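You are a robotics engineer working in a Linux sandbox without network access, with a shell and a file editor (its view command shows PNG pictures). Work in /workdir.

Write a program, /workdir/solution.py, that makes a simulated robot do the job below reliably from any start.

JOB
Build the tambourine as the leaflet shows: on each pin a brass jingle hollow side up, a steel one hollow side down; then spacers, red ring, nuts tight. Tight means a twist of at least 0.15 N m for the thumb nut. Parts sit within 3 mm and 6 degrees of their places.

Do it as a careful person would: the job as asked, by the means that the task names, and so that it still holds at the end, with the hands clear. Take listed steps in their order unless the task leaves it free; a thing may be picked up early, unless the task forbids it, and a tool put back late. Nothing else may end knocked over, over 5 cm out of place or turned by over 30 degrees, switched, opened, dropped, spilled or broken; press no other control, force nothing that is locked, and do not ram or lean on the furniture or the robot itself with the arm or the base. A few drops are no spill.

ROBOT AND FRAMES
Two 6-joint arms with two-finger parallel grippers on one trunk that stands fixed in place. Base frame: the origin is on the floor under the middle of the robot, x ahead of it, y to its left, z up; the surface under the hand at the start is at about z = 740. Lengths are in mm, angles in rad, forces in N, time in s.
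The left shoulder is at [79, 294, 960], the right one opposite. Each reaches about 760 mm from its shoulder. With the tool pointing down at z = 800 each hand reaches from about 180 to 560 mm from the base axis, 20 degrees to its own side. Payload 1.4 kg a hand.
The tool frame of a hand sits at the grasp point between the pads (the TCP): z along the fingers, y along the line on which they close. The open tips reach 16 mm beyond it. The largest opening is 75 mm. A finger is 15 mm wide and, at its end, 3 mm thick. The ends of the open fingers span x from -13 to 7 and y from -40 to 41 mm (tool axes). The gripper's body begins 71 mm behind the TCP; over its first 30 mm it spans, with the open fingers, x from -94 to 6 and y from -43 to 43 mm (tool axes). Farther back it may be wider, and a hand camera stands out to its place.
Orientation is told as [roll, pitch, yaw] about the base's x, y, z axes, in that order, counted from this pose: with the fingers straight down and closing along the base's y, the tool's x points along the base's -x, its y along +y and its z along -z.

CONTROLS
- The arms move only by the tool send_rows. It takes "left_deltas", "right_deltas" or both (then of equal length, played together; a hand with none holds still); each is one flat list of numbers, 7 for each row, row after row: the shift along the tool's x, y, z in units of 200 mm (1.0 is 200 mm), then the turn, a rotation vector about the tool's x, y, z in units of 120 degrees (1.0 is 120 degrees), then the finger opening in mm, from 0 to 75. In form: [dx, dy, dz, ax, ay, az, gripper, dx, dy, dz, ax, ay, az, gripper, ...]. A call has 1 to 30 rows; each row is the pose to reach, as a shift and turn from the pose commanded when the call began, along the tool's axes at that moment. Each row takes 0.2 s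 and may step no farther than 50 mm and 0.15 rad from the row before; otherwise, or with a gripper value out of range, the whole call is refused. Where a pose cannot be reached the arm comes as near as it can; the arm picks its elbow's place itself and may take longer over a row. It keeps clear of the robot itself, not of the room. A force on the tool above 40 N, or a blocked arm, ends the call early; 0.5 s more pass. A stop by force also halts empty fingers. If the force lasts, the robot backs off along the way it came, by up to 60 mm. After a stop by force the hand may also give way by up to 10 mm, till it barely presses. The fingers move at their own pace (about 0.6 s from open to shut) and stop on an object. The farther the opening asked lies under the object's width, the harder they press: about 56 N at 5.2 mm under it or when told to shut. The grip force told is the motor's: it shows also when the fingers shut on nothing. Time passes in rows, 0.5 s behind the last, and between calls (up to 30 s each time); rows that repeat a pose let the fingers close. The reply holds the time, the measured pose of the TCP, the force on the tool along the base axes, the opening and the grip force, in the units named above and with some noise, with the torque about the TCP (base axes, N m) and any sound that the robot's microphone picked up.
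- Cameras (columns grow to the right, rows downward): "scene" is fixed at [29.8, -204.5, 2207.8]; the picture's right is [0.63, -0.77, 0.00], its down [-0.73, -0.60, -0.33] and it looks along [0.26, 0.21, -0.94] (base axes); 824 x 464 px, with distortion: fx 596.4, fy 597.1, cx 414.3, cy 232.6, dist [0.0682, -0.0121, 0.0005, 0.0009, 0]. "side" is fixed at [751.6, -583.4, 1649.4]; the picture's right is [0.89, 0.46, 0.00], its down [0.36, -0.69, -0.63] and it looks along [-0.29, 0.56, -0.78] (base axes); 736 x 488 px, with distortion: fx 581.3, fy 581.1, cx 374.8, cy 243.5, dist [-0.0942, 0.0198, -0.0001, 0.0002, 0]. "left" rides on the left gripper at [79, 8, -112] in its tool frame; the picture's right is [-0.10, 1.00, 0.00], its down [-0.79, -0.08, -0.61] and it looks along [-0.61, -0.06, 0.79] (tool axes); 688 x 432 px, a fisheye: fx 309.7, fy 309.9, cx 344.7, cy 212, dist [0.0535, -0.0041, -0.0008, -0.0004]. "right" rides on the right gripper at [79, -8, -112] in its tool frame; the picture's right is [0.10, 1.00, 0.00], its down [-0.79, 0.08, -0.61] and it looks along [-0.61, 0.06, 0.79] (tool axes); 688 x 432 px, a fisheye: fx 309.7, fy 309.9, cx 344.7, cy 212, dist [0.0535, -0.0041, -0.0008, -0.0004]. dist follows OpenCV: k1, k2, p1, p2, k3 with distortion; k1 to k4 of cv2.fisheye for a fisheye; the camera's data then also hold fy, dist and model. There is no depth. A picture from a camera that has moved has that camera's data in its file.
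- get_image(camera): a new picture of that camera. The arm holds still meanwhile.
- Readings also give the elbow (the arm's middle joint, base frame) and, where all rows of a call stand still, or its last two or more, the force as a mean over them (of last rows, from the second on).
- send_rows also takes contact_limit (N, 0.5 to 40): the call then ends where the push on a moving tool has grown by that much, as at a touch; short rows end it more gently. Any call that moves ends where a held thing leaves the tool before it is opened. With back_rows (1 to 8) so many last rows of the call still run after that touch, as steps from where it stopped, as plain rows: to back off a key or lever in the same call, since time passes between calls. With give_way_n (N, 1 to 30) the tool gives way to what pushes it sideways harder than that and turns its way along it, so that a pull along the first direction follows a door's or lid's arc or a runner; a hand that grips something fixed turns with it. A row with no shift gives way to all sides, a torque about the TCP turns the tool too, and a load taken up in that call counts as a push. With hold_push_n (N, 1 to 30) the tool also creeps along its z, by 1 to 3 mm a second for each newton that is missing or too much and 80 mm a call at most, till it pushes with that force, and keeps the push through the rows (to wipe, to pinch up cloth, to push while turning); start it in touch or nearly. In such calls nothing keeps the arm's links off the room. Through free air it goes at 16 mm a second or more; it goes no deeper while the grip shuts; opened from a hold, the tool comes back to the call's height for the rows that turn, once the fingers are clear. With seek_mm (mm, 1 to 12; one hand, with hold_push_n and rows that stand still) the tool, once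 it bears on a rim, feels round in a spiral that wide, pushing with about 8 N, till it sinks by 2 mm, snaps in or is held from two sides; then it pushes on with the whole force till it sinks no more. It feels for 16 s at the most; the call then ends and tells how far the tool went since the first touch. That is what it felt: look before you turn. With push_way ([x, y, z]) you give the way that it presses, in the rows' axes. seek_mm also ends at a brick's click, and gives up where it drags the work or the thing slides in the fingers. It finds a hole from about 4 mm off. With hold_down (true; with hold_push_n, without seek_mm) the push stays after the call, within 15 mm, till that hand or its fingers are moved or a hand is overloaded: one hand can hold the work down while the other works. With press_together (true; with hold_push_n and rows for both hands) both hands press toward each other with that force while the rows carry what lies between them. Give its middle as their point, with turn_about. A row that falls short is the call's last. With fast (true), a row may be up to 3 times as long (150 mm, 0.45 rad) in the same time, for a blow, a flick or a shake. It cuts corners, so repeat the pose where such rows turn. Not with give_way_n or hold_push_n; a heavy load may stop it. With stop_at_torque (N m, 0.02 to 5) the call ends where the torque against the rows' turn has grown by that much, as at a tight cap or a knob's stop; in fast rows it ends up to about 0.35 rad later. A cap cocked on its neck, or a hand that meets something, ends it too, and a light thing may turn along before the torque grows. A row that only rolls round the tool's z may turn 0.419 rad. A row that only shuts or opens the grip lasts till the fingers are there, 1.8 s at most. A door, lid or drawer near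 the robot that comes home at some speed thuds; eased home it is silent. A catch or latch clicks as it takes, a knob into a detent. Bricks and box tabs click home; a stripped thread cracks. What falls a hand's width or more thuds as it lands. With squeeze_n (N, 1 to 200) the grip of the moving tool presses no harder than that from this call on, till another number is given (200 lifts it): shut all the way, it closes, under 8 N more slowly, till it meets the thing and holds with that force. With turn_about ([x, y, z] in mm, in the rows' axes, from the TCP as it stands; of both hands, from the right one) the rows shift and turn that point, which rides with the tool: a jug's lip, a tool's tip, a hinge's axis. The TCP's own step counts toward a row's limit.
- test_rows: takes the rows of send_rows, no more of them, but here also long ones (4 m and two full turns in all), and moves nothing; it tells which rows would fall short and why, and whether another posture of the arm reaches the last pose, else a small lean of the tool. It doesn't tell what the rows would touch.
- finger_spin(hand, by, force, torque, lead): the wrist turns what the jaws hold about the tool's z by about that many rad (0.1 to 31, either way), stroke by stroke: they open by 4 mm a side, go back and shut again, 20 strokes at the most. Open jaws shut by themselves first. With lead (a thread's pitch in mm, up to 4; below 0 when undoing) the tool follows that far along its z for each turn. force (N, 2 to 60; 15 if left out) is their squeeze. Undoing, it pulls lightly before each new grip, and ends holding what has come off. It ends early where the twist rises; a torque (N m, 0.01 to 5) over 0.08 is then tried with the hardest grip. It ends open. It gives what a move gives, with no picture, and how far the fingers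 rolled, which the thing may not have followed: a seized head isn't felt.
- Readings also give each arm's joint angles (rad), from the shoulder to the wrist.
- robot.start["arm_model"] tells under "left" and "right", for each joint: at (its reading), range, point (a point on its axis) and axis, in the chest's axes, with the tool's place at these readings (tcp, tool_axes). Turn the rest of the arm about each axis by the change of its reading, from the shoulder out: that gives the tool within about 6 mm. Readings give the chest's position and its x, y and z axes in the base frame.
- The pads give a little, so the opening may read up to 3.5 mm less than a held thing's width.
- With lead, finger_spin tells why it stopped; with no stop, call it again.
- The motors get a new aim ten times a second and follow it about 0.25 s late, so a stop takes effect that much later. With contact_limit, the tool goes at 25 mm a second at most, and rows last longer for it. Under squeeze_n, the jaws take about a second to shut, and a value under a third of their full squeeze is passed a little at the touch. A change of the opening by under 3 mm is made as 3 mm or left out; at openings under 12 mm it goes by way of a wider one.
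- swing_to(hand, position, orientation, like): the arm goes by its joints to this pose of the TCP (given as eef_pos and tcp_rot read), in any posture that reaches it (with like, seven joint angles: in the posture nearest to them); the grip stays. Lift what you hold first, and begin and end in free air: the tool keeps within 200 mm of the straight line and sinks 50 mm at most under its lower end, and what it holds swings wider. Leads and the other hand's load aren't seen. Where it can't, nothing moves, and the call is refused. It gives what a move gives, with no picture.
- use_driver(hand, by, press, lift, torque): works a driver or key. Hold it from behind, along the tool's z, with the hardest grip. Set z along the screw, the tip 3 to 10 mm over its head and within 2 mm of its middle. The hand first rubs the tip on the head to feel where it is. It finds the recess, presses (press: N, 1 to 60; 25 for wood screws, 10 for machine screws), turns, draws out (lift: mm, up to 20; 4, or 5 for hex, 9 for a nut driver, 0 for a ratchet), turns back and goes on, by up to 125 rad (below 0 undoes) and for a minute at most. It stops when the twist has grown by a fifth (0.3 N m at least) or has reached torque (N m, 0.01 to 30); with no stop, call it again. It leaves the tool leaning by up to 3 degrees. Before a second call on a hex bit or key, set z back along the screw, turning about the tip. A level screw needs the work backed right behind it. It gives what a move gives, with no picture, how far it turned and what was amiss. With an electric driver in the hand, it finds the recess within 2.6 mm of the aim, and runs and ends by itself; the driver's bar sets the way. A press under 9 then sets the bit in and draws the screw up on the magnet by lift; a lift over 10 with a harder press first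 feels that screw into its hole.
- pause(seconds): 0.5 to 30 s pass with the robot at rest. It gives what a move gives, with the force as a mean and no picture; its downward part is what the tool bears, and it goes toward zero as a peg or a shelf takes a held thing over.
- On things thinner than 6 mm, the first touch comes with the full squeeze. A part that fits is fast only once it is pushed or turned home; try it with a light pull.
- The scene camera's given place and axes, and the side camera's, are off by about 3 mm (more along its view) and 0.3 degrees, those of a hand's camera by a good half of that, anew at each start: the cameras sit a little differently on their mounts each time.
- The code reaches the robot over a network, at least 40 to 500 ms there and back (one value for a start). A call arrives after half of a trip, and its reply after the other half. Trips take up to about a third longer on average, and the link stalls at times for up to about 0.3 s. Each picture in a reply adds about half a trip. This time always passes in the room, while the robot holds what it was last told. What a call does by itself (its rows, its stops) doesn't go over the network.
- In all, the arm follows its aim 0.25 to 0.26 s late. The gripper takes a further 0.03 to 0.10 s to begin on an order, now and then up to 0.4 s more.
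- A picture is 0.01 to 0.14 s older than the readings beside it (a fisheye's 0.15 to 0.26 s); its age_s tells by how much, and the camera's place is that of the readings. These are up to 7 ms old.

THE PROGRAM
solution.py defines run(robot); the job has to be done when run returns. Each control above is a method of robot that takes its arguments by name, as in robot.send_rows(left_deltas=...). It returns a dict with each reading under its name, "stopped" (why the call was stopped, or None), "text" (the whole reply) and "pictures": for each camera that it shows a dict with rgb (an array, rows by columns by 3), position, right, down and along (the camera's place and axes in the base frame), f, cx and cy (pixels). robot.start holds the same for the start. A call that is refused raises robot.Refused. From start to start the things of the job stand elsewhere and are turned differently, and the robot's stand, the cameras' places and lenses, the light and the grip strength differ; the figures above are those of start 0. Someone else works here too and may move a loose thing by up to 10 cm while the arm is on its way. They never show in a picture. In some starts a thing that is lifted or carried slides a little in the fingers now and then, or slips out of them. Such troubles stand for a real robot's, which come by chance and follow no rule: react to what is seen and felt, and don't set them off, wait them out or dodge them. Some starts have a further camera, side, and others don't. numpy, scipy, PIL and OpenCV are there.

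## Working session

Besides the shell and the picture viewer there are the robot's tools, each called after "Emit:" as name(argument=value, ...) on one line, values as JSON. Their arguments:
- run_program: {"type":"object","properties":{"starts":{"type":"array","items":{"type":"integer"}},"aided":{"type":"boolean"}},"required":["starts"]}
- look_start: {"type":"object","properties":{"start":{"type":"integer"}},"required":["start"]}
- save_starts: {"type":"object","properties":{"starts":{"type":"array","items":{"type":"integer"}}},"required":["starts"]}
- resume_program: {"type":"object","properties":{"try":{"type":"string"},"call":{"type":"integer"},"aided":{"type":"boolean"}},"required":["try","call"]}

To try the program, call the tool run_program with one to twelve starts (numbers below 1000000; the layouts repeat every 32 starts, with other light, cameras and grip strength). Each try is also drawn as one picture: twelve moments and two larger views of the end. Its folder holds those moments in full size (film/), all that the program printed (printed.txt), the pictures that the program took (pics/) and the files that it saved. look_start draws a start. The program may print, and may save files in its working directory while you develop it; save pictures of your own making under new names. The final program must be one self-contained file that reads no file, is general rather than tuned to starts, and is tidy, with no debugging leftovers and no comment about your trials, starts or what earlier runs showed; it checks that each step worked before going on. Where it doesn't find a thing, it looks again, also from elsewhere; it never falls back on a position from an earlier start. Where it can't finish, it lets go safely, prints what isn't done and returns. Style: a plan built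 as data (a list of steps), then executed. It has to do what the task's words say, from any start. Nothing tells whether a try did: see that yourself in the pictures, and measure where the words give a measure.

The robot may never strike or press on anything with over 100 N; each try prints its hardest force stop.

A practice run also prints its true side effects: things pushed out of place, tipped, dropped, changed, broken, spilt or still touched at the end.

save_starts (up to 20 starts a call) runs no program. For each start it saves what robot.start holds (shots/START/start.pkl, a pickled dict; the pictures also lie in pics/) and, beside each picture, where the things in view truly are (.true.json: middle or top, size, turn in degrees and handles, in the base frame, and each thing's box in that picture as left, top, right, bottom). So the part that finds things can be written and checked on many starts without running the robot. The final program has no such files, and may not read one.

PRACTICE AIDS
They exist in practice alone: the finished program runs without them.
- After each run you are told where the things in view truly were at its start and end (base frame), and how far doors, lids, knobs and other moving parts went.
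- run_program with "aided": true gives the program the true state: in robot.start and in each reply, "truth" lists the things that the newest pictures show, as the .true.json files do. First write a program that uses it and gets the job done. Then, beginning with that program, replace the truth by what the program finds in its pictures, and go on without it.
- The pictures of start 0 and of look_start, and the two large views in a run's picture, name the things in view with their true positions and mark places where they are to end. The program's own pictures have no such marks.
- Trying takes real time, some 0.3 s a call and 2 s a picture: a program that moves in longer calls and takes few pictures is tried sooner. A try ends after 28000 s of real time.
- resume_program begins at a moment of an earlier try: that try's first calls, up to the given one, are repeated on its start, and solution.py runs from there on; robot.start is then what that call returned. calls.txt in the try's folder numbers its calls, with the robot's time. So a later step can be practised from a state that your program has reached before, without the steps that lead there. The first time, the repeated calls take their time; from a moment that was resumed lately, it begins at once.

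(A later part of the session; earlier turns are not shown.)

View /tmp/a.png

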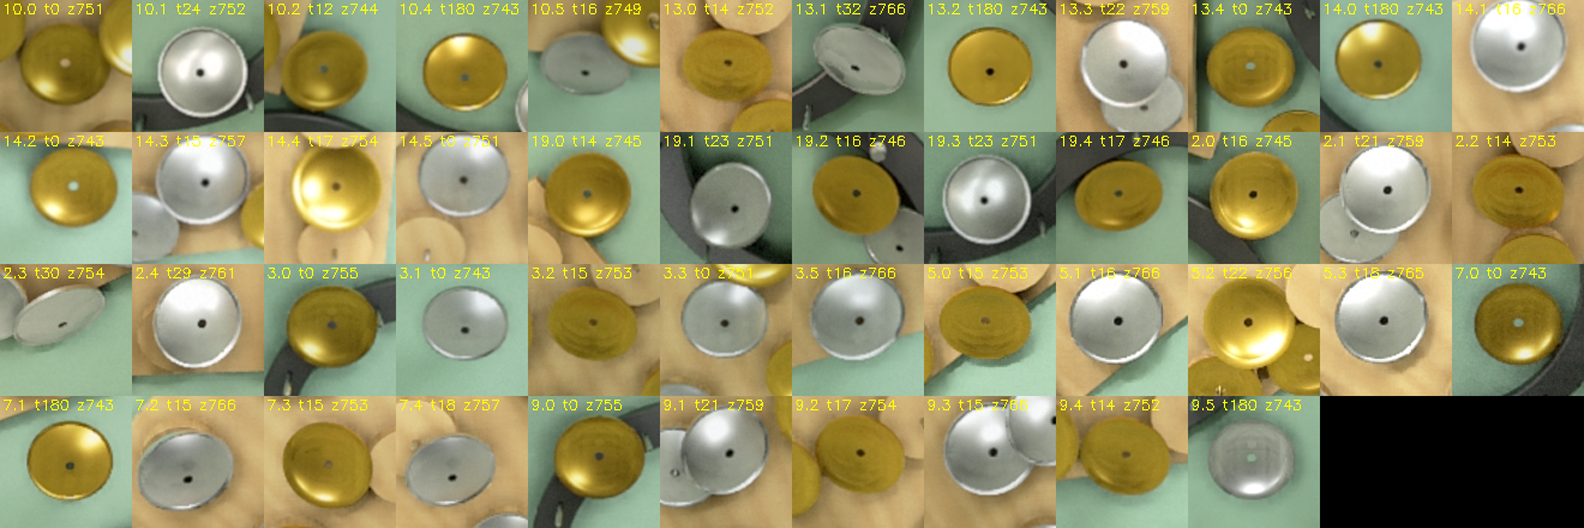

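```bash
cd /workdir && wc -l src/*.py dev/*.py && cat src/10_geometry.py src/15_parts.py src/20_view.py
```

```text
   116 src/10_geometry.py
    32 src/15_parts.py
    85 src/20_view.py
    61 src/25_spot.py
   321 src/30_fit.py
   350 src/40_arm.py
   289 src/50_bench.py
   335 src/60_job.py
   222 src/70_rings.py
   149 src/80_nuts.py
    72 src/90_plan.py
    32 dev/base.py
    24 dev/c1.py
    29 dev/c2.py
    29 dev/c3.py
    11 dev/c4.py
    10 dev/crop.py
    29 dev/d1.py
    12 dev/d10.py
     8 dev/d2.py
    12 dev/d3.py
    17 dev/d4.py
    18 dev/d5.py
    17 dev/d6.py
    23 dev/d7.py
    19 dev/d8.py
    31 dev/d9.py
    17 dev/dr.py
    25 dev/ds.py
    25 dev/e1.py
    27 dev/e2.py
    25 dev/e3.py
    28 dev/e4.py
    17 dev/e5.py
    14 dev/e6.py
     7 dev/ed.py
    31 dev/f1.py
    28 dev/f2.py
    28 dev/f3.py
    27 dev/f4.py
    12 dev/f5.py
    63 dev/fit0.py
    14 dev/g1.py
    24 dev/h1.py
    19 dev/h2.py
     9 dev/h3.py
    16 dev/h4.py
    23 dev/h5.py
    20 dev/h6.py
    22 dev/k1.py
    13 dev/k2.py
    25 dev/k3.py
    21 dev/k4.py
    28 dev/k5.py
     9 dev/k6.py
    10 dev/k7.py
    12 dev/k8.py
    35 dev/kin.py
    35 dev/lib.py
    16 dev/m1.py
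    39 dev/m2.py
     8 dev/m3.py
    13 dev/mont.py
   164 dev/old_arm.py
     9 dev/plot.py
     8 dev/pp.py
     9 dev/pz.py
     7 dev/pz2.py
    24 dev/r1.py
    17 dev/r2.py
     7 dev/s1.py
    19 dev/s2.py
    14 dev/s3.py
     4 dev/st.py
    25 dev/t1.py
    18 dev/t10.py
    13 dev/t11.py
    36 dev/t12.py
    26 dev/t2.py
    47 dev/t3.py
    23 dev/t4.py
    16 dev/t5.py
     8 dev/t6.py
    25 dev/t7.py
    16 dev/t8.py
    11 dev/t9.py
    22 dev/vis0.py
    66 dev/x1.py
    55 dev/x2.py
    16 dev/x3.py
    70 dev/x4.py
    15 dev/x5.py
     7 dev/x6.py
    14 dev/x7.py
    21 dev/x8.py
    16 dev/x9.py
    60 dev/xc.py
    14 dev/xr.py
    49 dev/y1.py
    24 dev/y2.py
  4133 total
import contextlib
import copy
import functools
import itertools
from collections import namedtuple

import cv2
import numpy as np
from scipy.optimize import least_squares
from scipy.spatial.transform import Rotation

# ---------------------------------------------------------------------------------------- geometry

UP = np.array([0.0, 0.0, 1.0])
FINGERS_DOWN = np.diag([-1.0, 1.0, -1.0])
norm = np.linalg.norm


class Trouble(Exception):
    """A step did not come out as it should."""


def turn(vector):
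    """Rotation matrix of a rotation vector."""
    return cv2.Rodrigues(np.asarray(vector, float))[0]


def turn_of(matrix):
    """Rotation vector of a rotation matrix."""
    return Rotation.from_matrix(matrix).as_rotvec()


def attitude(heading, lean):
    """Tool axes with the fingers leaning from straight down toward the heading."""
    return turn(heading * UP) @ turn([0, -lean, 0]) @ FINGERS_DOWN


def ray(angle):
    """Level unit vector(s) at the given angle(s)."""
    angle = np.asarray(angle, float)
    return np.stack([np.cos(angle), np.sin(angle), 0 * angle], -1)


def bearing(vector):
    return np.arctan2(vector[1], vector[0])


def wrap(angle, period=2 * np.pi):
    return (angle + period / 2) % period - period / 2


def at_height(point, z):
    return np.array([point[0], point[1], z], float)


def gap(a, b):
    """Level distance between two points."""
    return float(np.hypot(a[0] - b[0], a[1] - b[1]))


class Chain:
    """Kinematics of one arm, from the robot's own model of it."""

    USED = [0, 1, 3, 4, 5, 6]
    WEIGHT = np.array([1, 1, 1, 200, 200, 200.0])

    def __init__(self, model, chest):
        self.rest, self.range, points, axes = (
            np.array(model[key], float)[self.USED] for key in ("at", "range", "point", "axis"))
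        self.points = points + chest
        self.axes = axes / norm(axes, axis=1)[:, None]
        self.tcp = np.array(model["tcp"]) + chest
        self.tool = Rotation.from_matrix(np.array(model["tool_axes"]).T).as_matrix()

    def frames(self, q):
        """Tool position and axes, and each joint's point and axis."""
        R, t = np.eye(3), np.zeros(3)
        points, axes = np.empty((6, 3)), np.empty((6, 3))
        for i in range(6):
            points[i], axes[i] = R @ self.points[i] + t, R @ self.axes[i]
            R = R @ turn(self.axes[i] * (q[i] - self.rest[i]))
            t = points[i] - R @ self.points[i]
        return R @ self.tcp + t, R @ self.tool, points, axes

    def pose(self, q):
        return self.frames(q)[:2]

    def load(self, q):
        """Roughly the torque (N m) that the arm's own weight puts on each joint."""
        p, R, points, axes = self.frames(q)
        torque = np.zeros(6)
        for place, joints in ((points[2], 2), (points[3], 3), (p - 120 * R[:, 2], 6)):
            arms = place - points[:joints]
            torque[:joints] += (arms[:, 0] * axes[:joints, 1] - arms[:, 1] * axes[:joints, 0]) / 100
        return torque

    def jacobian(self, q, point=np.zeros(3)):
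        """Position and axes at a point that rides with the tool, and their rates per joint."""
        p, R, points, axes = self.frames(q)
        p = p + R @ point
        return p, R, np.vstack([np.cross(axes, p - points).T, axes.T])

    def solve(self, p, R, q, margin=0.0):
        """Joint angles near q for the pose, and the miss that is left (mm)."""
        q, last = np.array(q, float), np.inf
        for count in range(40):
            here, axes, rates = self.jacobian(q)
            error = np.r_[p - here, turn_of(R @ axes.T)] * self.WEIGHT
            miss = norm(error)
            if miss < 0.01 or (count > 8 and last - miss < 0.002 * miss):
                break
            rates = rates * self.WEIGHT[:, None]
            step = np.linalg.solve(rates.T @ rates + 25 * np.eye(6), rates.T @ error)
            step *= min(1, 0.5 / np.abs(step).max())
            q, last = np.clip(q + step, self.range[:, 0] + margin, self.range[:, 1] - margin), miss
        return q, miss


# ------------------------------------------------------------------------------- the parts (in mm)

TABLE = 740.0
WORKTOP = 165.0, 850.0, 720.0  # nearest and farthest x, and widest y, at which parts are looked for
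BOARD = 10.0  # thickness of the board on which the jingles are kept
CROSSING = 832.0  # height at which a hand passes over everything
NEAREST_WALL = 630.0  # the wall on the left is at least so far off
RING_OUT, RING_IN, BOLT_CIRCLE = 98.0, 76.0, 87.0
BLACK_HEIGHT, RED_HEIGHT = 12.0, 10.0
BLACK_BEVEL, RED_BEVEL = 1.5, 2.3
STUD_RADIUS, STUD_TOP = 3.0, 47.0
PIN_RADIUS, PIN_TOP = 1.5, 34.7
POST_STEP = 2 * np.pi / 9
STUDS, PINS = (0, 3, 6), (1, 2, 4, 5, 7, 8)
RED_SEAT = 28.0

# A round part's origin is the middle of the wall that the fingers hold. Its wall is twice `half` high and
# the lower mouth of its hole lies `mouth` above the origin. The origin lies `stored` above the table where
# the part is kept, `fallen` above it on the bare mat, and `seat` above it in the tambourine. Where it is kept,
# the fingertips may reach `room` below the origin. `tip` is the height of the post that it goes on; with its
# mouth `sink` lower than that, it is on the post.
Part = namedtuple("Part", "radius half mouth stored fallen seat room tip sink")
PARTS = {
    "brass jingle": Part(22.5, 0.9, -4.4, 22.1, 4.1, 16.2, 10.5, PIN_TOP, 5.0),
    "steel jingle": Part(22.5, 0.9, 3.1, 18.9, 0.9, 18.2, 8.0, PIN_TOP, 5.0),
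    "spacer": Part(8.0, 8.0, -8.0, 8.0, 8.0, 20.0, 5.0, STUD_TOP, 4.5),
    "nut": Part(11.6, 5.0, -9.5, 9.5, 9.5, 47.5, 6.0, STUD_TOP, 2.6),
}
# Height above the origin at which a part's hole shows, and the hole's radius.
EYES = {"brass jingle": (-3.7, 2.4), "steel jingle": (4.0, 2.4), "spacer": (7.8, 3.5), "nut": (5.6, 3.3)}


# ---------------------------------------------------------------------------------------- pictures

def sample(image, pixels):
    """Interpolated image values at an array (rows, columns, 2) of pixel positions."""
    pixels = pixels.astype(np.float32)
    return cv2.remap(image, pixels[..., 0], pixels[..., 1], cv2.INTER_LINEAR)


class View:
    """A picture with its camera's lens and place."""

    def __init__(self, picture):
        self.image = picture["rgb"].astype(np.float32)
        self.focal = np.array([picture["f"], picture["fy"]])
        self.middle = np.array([picture["cx"], picture["cy"]])
        self.dist = np.array(picture["dist"])
        self.fisheye = picture["model"] == "fisheye"
        self.p = np.array(picture["position"], float)
        self.R = Rotation.from_matrix(np.array([picture[k] for k in ("right", "down", "along")]).T).as_matrix()
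        self.free = np.zeros(self.image.shape[:2], np.float32)
        self.free[3:-3, 3:-3] = 1
        if self.fisheye:
            rows, columns = np.indices(self.free.shape)
            self.free[np.hypot(columns - self.middle[0], rows - self.middle[1]) > 335] = 0
        smooth = np.log(cv2.GaussianBlur(self.image, (0, 0), 0.8) + 6)
        green = smooth[..., 1] - smooth[..., 0]
        greens = green[(green > 0.17) & (self.free > 0)]
        self.matness = green / (np.median(greens) if greens.size > 500 else 0.35)

    def colours(self):
        return colours(self)

    def pixels(self, points):
        """Where points of the base frame lie in the picture."""
        X, k = (points - self.p) @ self.R, self.dist
        if self.fisheye:
            r = np.hypot(X[..., 0], X[..., 1]) + 1e-9
            t = np.minimum(np.arctan2(r, X[..., 2]), 1.8)
            scale = t * np.polyval([*k[3::-1], 1], t * t) / r
            return X[..., :2] * scale[..., None] * self.focal + self.middle
        x, y = X[..., 0] / X[..., 2], X[..., 1] / X[..., 2]
        r2 = np.minimum(x * x + y * y, 1.5)
        scale = np.polyval([k[4], k[1], k[0], 1], r2)
        return np.stack([x * scale + 2 * k[2] * x * y + k[3] * (r2 + 2 * x * x),
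                         y * scale + 2 * k[3] * x * y + k[2] * (r2 + 2 * y * y)], -1) * self.focal + self.middle

    def told_in(self, frame):
        """The same picture with its camera's place told in another frame (position, axes)."""
        view = copy.copy(self)
        view.p, view.R = frame[1].T @ (self.p - frame[0]), frame[1].T @ self.R
        return view

    def cover(self, mask, corners, margin):
        """Blank out in the mask what a convex body with these corners hides."""
        pairs = (corners[:, None] + corners[None]) / 2
        hull = cv2.convexHull(np.round(self.pixels(pairs.reshape(-1, 3))).astype(np.int32))
        cv2.fillConvexPoly(mask, hull, 0)
        cv2.polylines(mask, [hull], True, 0, 2 * margin + 1)


def gripper_bodies(opening):
    """Corners (tool frame) of the convex parts of the gripper: two fingers and the rail."""
    half = opening / 2
    finger = np.array([[x, half + y, z] for x, y, z in (
        (7, 0, 17), (7, 3, 17), (-5, 0, 17), (-5, 3, 17), (8, 0, -62), (8, 25, -62), (8, 22, -48),
        (-72, 0, -62), (-72, 25, -62))], float)
    wide = max(half + 25, 45)
    rail = np.array([[x, y, z] for x in (-94, 8) for y in (-wide, wide) for z in (-65, -100)], float)
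    return [finger, finger * [1, -1, 1], rail]


def plan_view(view, layer, centre, z, half, step):
    """A layer of the picture drawn onto the level plane z: values, their visibility, and the points."""
    grid = np.arange(-half, half + 1e-6, step)
    points = np.stack(np.broadcast_arrays(centre[0] + grid[:, None], centre[1] + grid[None], z), -1)
    pixels = view.pixels(points)
    return sample(layer, pixels), sample(view.free, pixels), points


def radii(half, step):
    grid = np.arange(-half, half + 1e-6, step)
    return np.hypot(grid[:, None], grid[None])
```

```bash
cd /workdir && cat src/25_spot.py src/30_fit.py
```

```text
# ------------------------------------------------------------------------- spotting things roughly

def ramp(value, none, full):
    return np.clip((value - none) / (full - none), 0, 1).astype(np.float32)


def colours(view):
    """How much each pixel looks like each material, from 0 to 1."""
    smooth = np.log(cv2.GaussianBlur(view.image, (0, 0), 0.6) + 6)
    yellow, level, matness = smooth[..., 1] - smooth[..., 2], smooth[..., 1], view.matness
    mat = ramp(matness, 0.4, 0.7) * ramp(matness, 2.2, 1.6)
    wide = max(view.image.shape) / 30
    level = level - cv2.GaussianBlur(level * mat + 1e-3 * np.median(level), (0, 0), wide) / cv2.GaussianBlur(
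        mat + 1e-3, (0, 0), wide)
    plain = ramp(matness, 0.75, 0.45) * ramp(matness, -0.7, -0.35) * ramp(yellow, 0.45, 0.3)
    red = ramp(matness, -1.0, -2.0) * ramp(yellow, 1.0, 0.7)
    brass = ramp(yellow, 0.65, 0.95) * ramp(matness, 0.3, 0)
    wood = ramp(matness, 0.1, -0.25) * ramp(yellow, 0.25, 0.38) * (1 - brass) * (1 - red)
    return {"mat": mat, "red": red, "brass": brass, "ground": np.maximum(mat, wood),
            "dark": ramp(level, -0.5, -0.85) * (1 - red) * (1 - brass), "pale": plain * ramp(level, -0.75, -0.45),
            "dull": np.maximum(plain * ramp(level, 0.1, -0.3), ramp(level, -0.7, -1.0) * (1 - red) * (1 - brass))}


# kind: height seen, its colour and radii, the colour and radii of its surroundings
LOOKS = {
    "pin ring": (8, "dull", (79, 95), "mat", (50, 70)),
    "red ring": (8, "red", (79, 95), "mat", (50, 70)),
    "brass jingle": (21, "brass", (5, 19), "ground", (29, 39)),
    "steel jingle": (21, "pale", (5, 19), "ground", (29, 39)),
    "spacer": (9, "pale", (0, 7), "mat", (17, 25)),
    "nut": (11, "dark", (0, 9), "mat", (20, 28)),
}


def spot(view, kind, centre, reach, least=0.4):
    """Places within reach of the centre where the picture shows such a thing, the likeliest first."""
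    height, colour, core, ground, around = LOOKS[kind]
    step = 4.0 if "ring" in kind else 2.0
    size = np.ceil(max(core[1], around[1]) / step) * step
    layers = np.dstack([view.colours[colour], view.colours[ground]])
    layers, free, points = plan_view(view, layers, centre, TABLE + height, reach + size, step)
    score, r = 1.0, radii(size, step)
    for index, (inner, outer) in enumerate((core, around)):
        kernel = (r >= inner) & (r <= outer)
        kernel = (kernel / kernel.sum()).astype(np.float32)
        seen = cv2.filter2D(free, -1, kernel, borderType=cv2.BORDER_CONSTANT)
        share = cv2.filter2D(layers[..., index] * free, -1, kernel, borderType=cv2.BORDER_CONSTANT) / np.maximum(
            seen, 0.25 if "ring" in kind else 0.6)
        score = score * (share if index == 0 else np.clip(share, 0, 1) ** (4 if ground == "mat" else 2))
    score = cv2.GaussianBlur(score * (norm(points[..., :2] - centre[:2], axis=2) < reach), (0, 0), 1)
    score *= (points[..., 0] > WORKTOP[0]) & (points[..., 0] < WORKTOP[1]) & (np.abs(points[..., 1]) < WORKTOP[2])
    places = []
    while score.max() > least:
        best = points[np.unravel_index(score.argmax(), score.shape)]
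        near = norm(points - best, axis=2)
        weights = np.clip(score - 0.7 * score.max(), 0, None) * (near < 10)
        places.append((at_height((points * weights[..., None]).sum((0, 1)) / weights.sum(), TABLE), score.max()))
        score[near < 1.2 * core[1] + 10] = 0
    return places


# ------------------------------------------------------------------------ fitting outlines to edges

class Pose:
    """Place and axes of a part (origin on its axis, z along it), and how well a picture bears it out."""

    def __init__(self, t, R=np.eye(3), share=0.0, count=0, weight=None):
        self.t, self.R = np.array(t, float), R
        self.share, self.count, self.weight = share, count, weight

    def place(self, points):
        return points @ self.R.T + self.t

    def post(self, index, z):
        """Point at height z on one of the nine posts or holes of a ring."""
        return self.place(BOLT_CIRCLE * ray(index * POST_STEP) + z * UP)

    @property
    def yaw(self):
        return bearing(self.R[:, 0])


def wall_outline(eye, radius, low, high, bevel, facing=1, count=120):
    """Outline of a round wall with rounded edges, seen from the eye: points, tangents, outward directions, weights.

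    Where the wall itself is in view its foot bounds it. A wall that mirrors the mat shows no foot
    (low is None): there the top edge serves, for the rough fit alone.
    """
    out = ray(np.arange(count) * 2 * np.pi / count)
    along = np.cross(UP, out)
    outward = facing * np.cross(along, eye - radius * out - high * UP)
    outward /= norm(outward, axis=1)[:, None]
    top = outward[:, 2] > 0
    heights = np.where(top, high - bevel, high - bevel if low is None else low + bevel)
    points = (radius - facing * bevel) * out + heights[:, None] * UP + bevel * outward
    return points, along, outward, np.where(top, 1.0, 0.0 if low is None else 0.3)


def join(*outlines):
    return tuple(np.concatenate(column) for column in zip(*outlines))


def ring_outline(low=None, top=BLACK_HEIGHT, bevel=BLACK_BEVEL, hidden=()):
    """Outline of a ring, less what lies behind the level discs (middle, radius) in `hidden`."""
    def outline(eye):
        edges = join(wall_outline(eye, RING_OUT, low, top, bevel, 1, 240),
                     wall_outline(eye, RING_IN, low, top, bevel, -1, 190))
        points, shown = edges[0], np.ones(len(edges[0]), bool)
        for middle, radius in hidden:
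            passing = points + (eye - points) * ((middle[2] - points[:, 2]) / (eye[2] - points[:, 2]))[:, None]
            shown &= norm(passing - middle, axis=1) > radius
        return tuple(column[shown] for column in edges)

    return outline


RED_OUTLINE = ring_outline(0.0, RED_HEIGHT, RED_BEVEL)


def black_edge(inside, outside, inside_matness, outside_matness):
    return (outside_matness > 0.55) & (inside_matness < 0.7 * outside_matness) & (inside_matness > -0.6)


def red_edge(inside, outside, inside_matness, outside_matness):
    return (inside_matness < -1.2) & (outside_matness > 0.4 * inside_matness)


def find_edges(view, points, along, outward, reach, test):
    """Search across the outline, reach pixels each way, for the edge that passes the colour test."""
    start = view.pixels(points)
    tangent = view.pixels(points + 0.5 * along) - start
    tangent /= norm(tangent, axis=1)[:, None] + 1e-9
    normal = tangent[:, ::-1] * [1, -1]
    normal *= np.sign((normal * (view.pixels(points + 0.5 * outward) - start)).sum(1))[:, None]
    offsets = np.arange(-reach - 3, reach + 3.01, 0.5)
    line = start[:, None] + normal[:, None] * offsets[:, None]
    colour = sum(sample(view.image, line + k * tangent[:, None]) for k in (-1, 0, 1)) / 3
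    matness, free = sample(view.matness, line), sample(view.free, line) > 0.99
    x = np.arange(-5, 6) / 2
    slope = (x * np.exp(-x * x / 1.5)).astype(np.float32)
    change = cv2.filter2D(colour, -1, slope[None] / slope[slope > 0].sum())
    if test is steel_edge:  # steel mirrors light and dark, so only the change of hue tells its edge
        change = 2 * (change - change.mean(2, keepdims=True))
    strength = norm(change, axis=2)
    inside, outside = np.s_[:, 1:-11], np.s_[:, 11:-1]
    middle, before, after = strength[:, 6:-6], strength[:, 5:-7], strength[:, 7:-5]
    seen = free[inside] & free[outside]
    good = seen & (middle >= before) & (middle >= after) & (middle > 8) & test(
        colour[inside], colour[outside], matness[inside], matness[outside])
    score = good * middle / (1 + (offsets[6:-6] / (reach + 1)) ** 2)
    best = np.arange(len(start)), score.argmax(1)
    shift = offsets[6:-6][best[1]] + 0.25 * (before[best] - after[best]) / np.minimum(
        before[best] - 2 * middle[best] + after[best], -1e-6)
    return start + normal * shift[:, None], normal, good[best], seen[:, seen.shape[1] // 2]


def adjust(view, points, pixels, normals, weights, pose, prior, spread, scale):
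    """Move the pose so that its points lie on the measured edges, held to the prior by its spread."""
    R, t = pose.R, pose.t
    for _ in range(5):
        arms = points @ R.T
        here = view.pixels(arms + t)
        misses = ((here - pixels) * normals).sum(1)
        rates = np.stack([((view.pixels(arms + t + 0.1 * e) - here) * normals).sum(1) / 0.1
                          for e in np.eye(3)], 1)
        rates = np.hstack([np.cross(arms, rates), rates])
        w = weights / (1 + (misses / scale) ** 2) / (2 * scale) ** 2
        weight = rates.T @ (rates * w[:, None])
        away = np.r_[turn_of(R @ prior.R.T), t - prior.t]
        step = -np.linalg.solve(weight + np.diag(spread ** -2.0), rates.T @ (w * misses) + away / spread ** 2)
        R, t = turn(step[:3]) @ R, t + step[3:]
    return Pose(t, R, weight=weight), misses


def fit(view, outline, test, prior, spread, reaches, start=None, extra=None, fixed=()):
    """Fit a part's outline to the picture with narrowing searches. spread: three in rad, three in mm."""
    pose, spread = start or prior, np.array(spread, float)
    for reach in reaches:
        points, along, outward, weights = outline((view.p - pose.t) @ pose.R)
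        pixels, normals, found, seen = find_edges(
            view, pose.place(points), along @ pose.R.T, outward @ pose.R.T, reach, test)
        if found.sum() + 3 * len(fixed) < 6:
            return Pose(prior.t, prior.R)
        marks = points[found], pixels[found], normals[found], np.maximum(weights[found], 0.3 * (reach > 5))
        marks = join(marks, *fixed, *(extra(view, pose) if extra and reach < 3 else ()))
        pose, misses = adjust(view, *marks, pose, prior, spread, max(0.35, reach / 5))
    close = np.abs(misses[:found.sum()]) < 1.0
    pose.count = int((close & (weights[found] > 0)).sum())
    pose.share = (weights[found] * close).sum() / max(weights[seen | found].sum(), 1)
    return pose


def post_profile(view, pose, index, reach, bare=14.0):
    """How well a post of the pin ring shows at sideways offsets (mm) from its expected place."""
    radius, heights = (STUD_RADIUS, np.linspace(37, 45, 9)) if index in STUDS else (
        PIN_RADIUS, np.arange(bare, 31.1))
    axis = np.array([pose.post(index, z) for z in heights])
    side = np.cross(pose.R[:, 2], axis[0] - view.p)
    side /= norm(side)
    offsets = np.arange(-reach - 5, reach + 5.01, 0.125)
    line = view.pixels(axis[:, None] + side * offsets[:, None])
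    rows = sample(view.free, line).min(1) > 0.99
    if rows.sum() < 7 or norm(line[0, 0] - line[-1, 0]) < 0.3 * np.ptp(heights):
        return None
    x = np.arange(-8, 9) / 8
    slope = (x * np.exp(-x * x / 0.18)).astype(np.float32)
    edges = np.sqrt(norm(cv2.filter2D(sample(view.image, line[rows]), -1, slope[None]), axis=2)).mean(0)
    n = round(8 * radius)
    score = np.roll(edges, n) + np.roll(edges, -n) - 0.7 * (np.roll(edges, n + 8) + np.roll(edges, -n - 8))
    return offsets[40:-40], score[40:-40], heights[rows].mean(), side


def post_marks(view, pose, posts=range(9), bare=14.0):
    """The posts' sideways places in the picture, as marks for the fit."""
    marks = []
    for index in posts:
        profile = post_profile(view, pose, index, 1.8, bare)
        if profile and 0 < profile[1].argmax() < len(profile[0]) - 1 and profile[1].max() > 4:
            offsets, score, z, side = profile
            point = pose.post(index, z) + side * offsets[score.argmax()]
            pixel = view.pixels(point)
            upward = view.pixels(point + pose.R[:, 2]) - pixel
            marks.append(([BOLT_CIRCLE * ray(index * POST_STEP) + z * UP], [pixel],
                          [upward[::-1] * [1, -1] / norm(upward)], [4.0]))
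    return marks


def turn_to_posts(view, pose, posts=range(9), bare=14.0):
    """The pose turned about its axis till its posts lie on those in the picture, and how well they show."""
    best, fine = (0.0, 0.0), np.radians(np.arange(-5, 5.01, 0.2))
    for coarse in np.radians(np.arange(-60, 60, 10)):
        trial, total = Pose(pose.t, pose.R @ turn(coarse * UP)), 0 * fine
        for index in posts:
            profile = post_profile(view, trial, index, 8, bare)
            if profile:
                offsets, score, _, side = profile
                shifts = BOLT_CIRCLE * fine * (trial.R @ ray(index * POST_STEP + np.pi / 2) @ side)
                total += np.interp(shifts, offsets, score) * (1.5 if index in STUDS else 1)
        best = max(best, (total.max(), coarse + fine[total.argmax()]))
    return Pose(pose.t, pose.R @ turn(best[1] * UP)), best[0]


def hole_patch(view, pose, index, top):
    """How dark the red ring's face is round one of its holes, and the points of that patch."""
    grid = np.arange(-6.5, 6.6, 0.5)
    local = np.stack(np.broadcast_arrays(grid[:, None], grid[None], 0), -1)
    points = pose.post(index, top) + local @ pose.R.T
    pixels, r = view.pixels(points), norm(local, axis=2)
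    if sample(view.free, pixels).min() < 0.99:
        return None
    colour = sample(view.image, pixels)
    red = colour[..., 0] - colour[..., 1]
    face = np.median(red[r > 5.5])
    return (np.clip(1 - red / face, 0, 1) * (r < 6.5), points) if face > 15 else None


def hole_marks(view, pose, holes=range(9), top=RED_HEIGHT):
    """The middles of the red ring's holes in the picture, as marks for the fit."""
    marks = []
    for index in holes:
        patch = hole_patch(view, pose, index, top)
        weights = np.clip(patch[0] - 0.35, 0, 0.3) if patch else np.zeros(1)
        if weights.sum() > 8:
            pixel = view.pixels((patch[1] * weights[..., None]).sum((0, 1)) / weights.sum())
            marks.append(([BOLT_CIRCLE * ray(index * POST_STEP) + top * UP] * 2, [pixel] * 2, np.eye(2), [4.0] * 2))
    return marks


def turn_to_holes(view, pose, top=RED_HEIGHT, holes=range(9)):
    """The red ring's pose turned, by half a step at most, till its holes lie on those in the picture."""
    angles = np.arange(720) * np.pi / 360
    pixels = view.pixels(pose.place(np.array([r * ray(angles) + top * UP for r in (85.5, 86.2, 87, 87.8, 88.5)])))
    colour = sample(view.image, pixels).mean(0)
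    red = colour[:, 0] - colour[:, 1]
    face = np.minimum(np.roll(red, 8), np.roll(red, -8))
    dark = (1 - red / np.maximum(face, 10)).clip(0, 1) * (face > 15)
    dark *= np.min([np.roll(sample(view.free, pixels).min(0), shift) for shift in (-8, 0, 8)], axis=0) > 0.99
    folded = np.roll(dark, 40).reshape(9, 80)[list(holes)].sum(0)
    phase = (np.convolve(folded, [1, 2, 3, 2, 1], "same").argmax() - 40) * np.pi / 360
    return Pose(pose.t, pose.R @ turn(phase * UP))


def turn_to_wide_holes(view, pose):
    """The red ring's pose turned till its wide holes lie on those in the picture, and how surely they do."""
    pose = turn_to_holes(view, pose)
    patches = {index: hole_patch(view, pose, index, RED_HEIGHT) for index in range(9)}
    areas = {index: (patch[0] > 0.5).sum() / 4 for index, patch in patches.items() if patch}
    excess = np.zeros(3)
    for index, area in areas.items():
        excess[index % 3] += area - np.mean([areas[k % 9] for k in (index - 1, index + 1) if k % 9 in areas] or [area])
    say("holes", np.round(list(areas.values())), list(areas), excess)  # DEV
    return Pose(pose.t, pose.R @ turn(excess.argmax() * POST_STEP * UP)), (excess.max() - np.median(excess)) / 20


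def coverage(view, colour, pose, inner, outer):
    """How much of a level annulus round the pose shows this colour, as far as the picture shows it."""
    pixels = view.pixels(pose.place(np.linspace(inner, outer, 8)[:, None, None] * ray(np.arange(48) * np.pi / 24)))
    free = sample(view.free, pixels)
    return (sample(view.colours[colour], pixels) * free).sum() / free.sum() if free.mean() > 0.4 else np.nan


def turn_to_nuts(view, pose, studs, yaw):
    """The pose turned, from about this yaw, till the nuts on these studs lie on those in the picture; how surely."""
    turns = np.radians(np.arange(-180, 180))
    pose = Pose(pose.t, pose.R @ turn((yaw - pose.yaw) * UP))
    dark = np.nan_to_num([coverage(view, "dark", Pose(pose.place(BOLT_CIRCLE * ray(angle) + (STUD_TOP + 3) * UP)), 2, 13)
                          for angle in turns])
    score = sum(np.roll(dark, -40 * index) for index in studs)
    best = (score - 0.1 * np.abs(turns)).argmax()
    return Pose(pose.t, pose.R @ turn(turns[best] * UP)), 3 * (score[best] - np.percentile(score, 75))


def bead_outline(eye):
    """Where a steel jingle's rounded rim stops showing as steel: on the near side it mirrors the ground."""
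    out = ray(np.arange(120) * np.pi / 60)
    points, along = (PARTS["steel jingle"].radius - 1) * out, np.cross(UP, out)
    sight = (eye - points) / norm(eye - points, axis=1)[:, None]
    outward = np.cross(along, sight)
    outward /= norm(outward, axis=1)[:, None]
    return points + outward * (0.8 - 0.45 * (out * sight).sum(1))[:, None], along, outward, np.ones(len(out))


def part_outline(kind):
    """Outline of a small round part: the edges of its wall, and the wall's flanks where it is tall."""
    radius, half = PARTS[kind][:2]
    radius, half, bevel = (radius, half, 0.0) if "jingle" in kind else (radius - 0.1, half - 0.1, 1.1)

    def outline(eye):
        points, along, outward, _ = wall_outline(eye, radius, -half, half, bevel, 1, int(40 + 3.5 * radius))
        edges = points, along, outward, np.ones(len(points))
        if "jingle" in kind or norm(eye[:2]) < 3 * radius:
            return edges
        out = np.repeat(ray(bearing(eye) + np.arccos(radius / norm(eye[:2])) * np.array([1, -1])), 6, axis=0)
        heights = np.tile(np.linspace(-0.7, 0.7, 6), 2)[:, None] * half
        return join(edges, (radius * out + heights * UP, 0 * out + UP, out, np.ones(12)))

    return bead_outline if kind == "steel jingle" else outline


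def eye_marks(view, pose, height, radius, reach=2.0):
    """The middle of a small part's hole in the picture, as a mark for the fit."""
    step, size = 0.25, np.ceil(radius + 1.4)
    grid = np.arange(-reach - size, reach + size + 1e-6, step)
    points = pose.place(np.stack(np.broadcast_arrays(grid[:, None], grid[None], height), -1))
    pixels = view.pixels(points)
    colour, r = np.log(sample(view.image, pixels) + 20), radii(size, step)
    inner, outer = (r < radius - 0.3), (r > radius + 0.3) & (r < size)
    kernel = (inner / inner.sum() - outer / outer.sum()).astype(np.float32)
    n = round(size / step)
    score = norm(cv2.filter2D(colour, -1, kernel), axis=2)[n:-n, n:-n]
    weights = np.clip(score - 0.8 * score.max(), 0, None)
    if score.max() < 0.15 or weights[1:-1, 1:-1].sum() < 0.97 * weights.sum():
        return []
    pixel = view.pixels((points[n:-n, n:-n] * weights[..., None]).sum((0, 1)) / weights.sum())
    return [([height * UP] * 2, [pixel] * 2, np.eye(2), [10.0] * 2)]


def yellowness(colour):
    return np.log((colour[..., 1] + 6) / (colour[..., 2] + 6))


def brass_edge(inside, outside, inside_matness, outside_matness):
    return (yellowness(inside) > 0.3) & (yellowness(inside) > yellowness(outside) + 0.12) & (inside_matness < 0.5)


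def steel_edge(inside, outside, inside_matness, outside_matness):
    plain = (yellowness(inside) < 0.45) & (inside_matness > -0.6) & (inside_matness < 0.8)
    return plain & (np.ptp(outside, axis=-1) > np.ptp(inside, axis=-1) + 6)


def spacer_edge(inside, outside, inside_matness, outside_matness):
    return ((inside[..., 0] > 1.1 * outside[..., 0]) | (outside_matness < 0.3)
            | (outside_matness > inside_matness + 0.25)) & (np.abs(inside_matness) < 1.0)


def nut_edge(inside, outside, inside_matness, outside_matness):
    return inside.max(-1) < 0.65 * outside.max(-1)


EDGES = {"brass jingle": brass_edge, "steel jingle": steel_edge, "spacer": spacer_edge, "nut": nut_edge}
```

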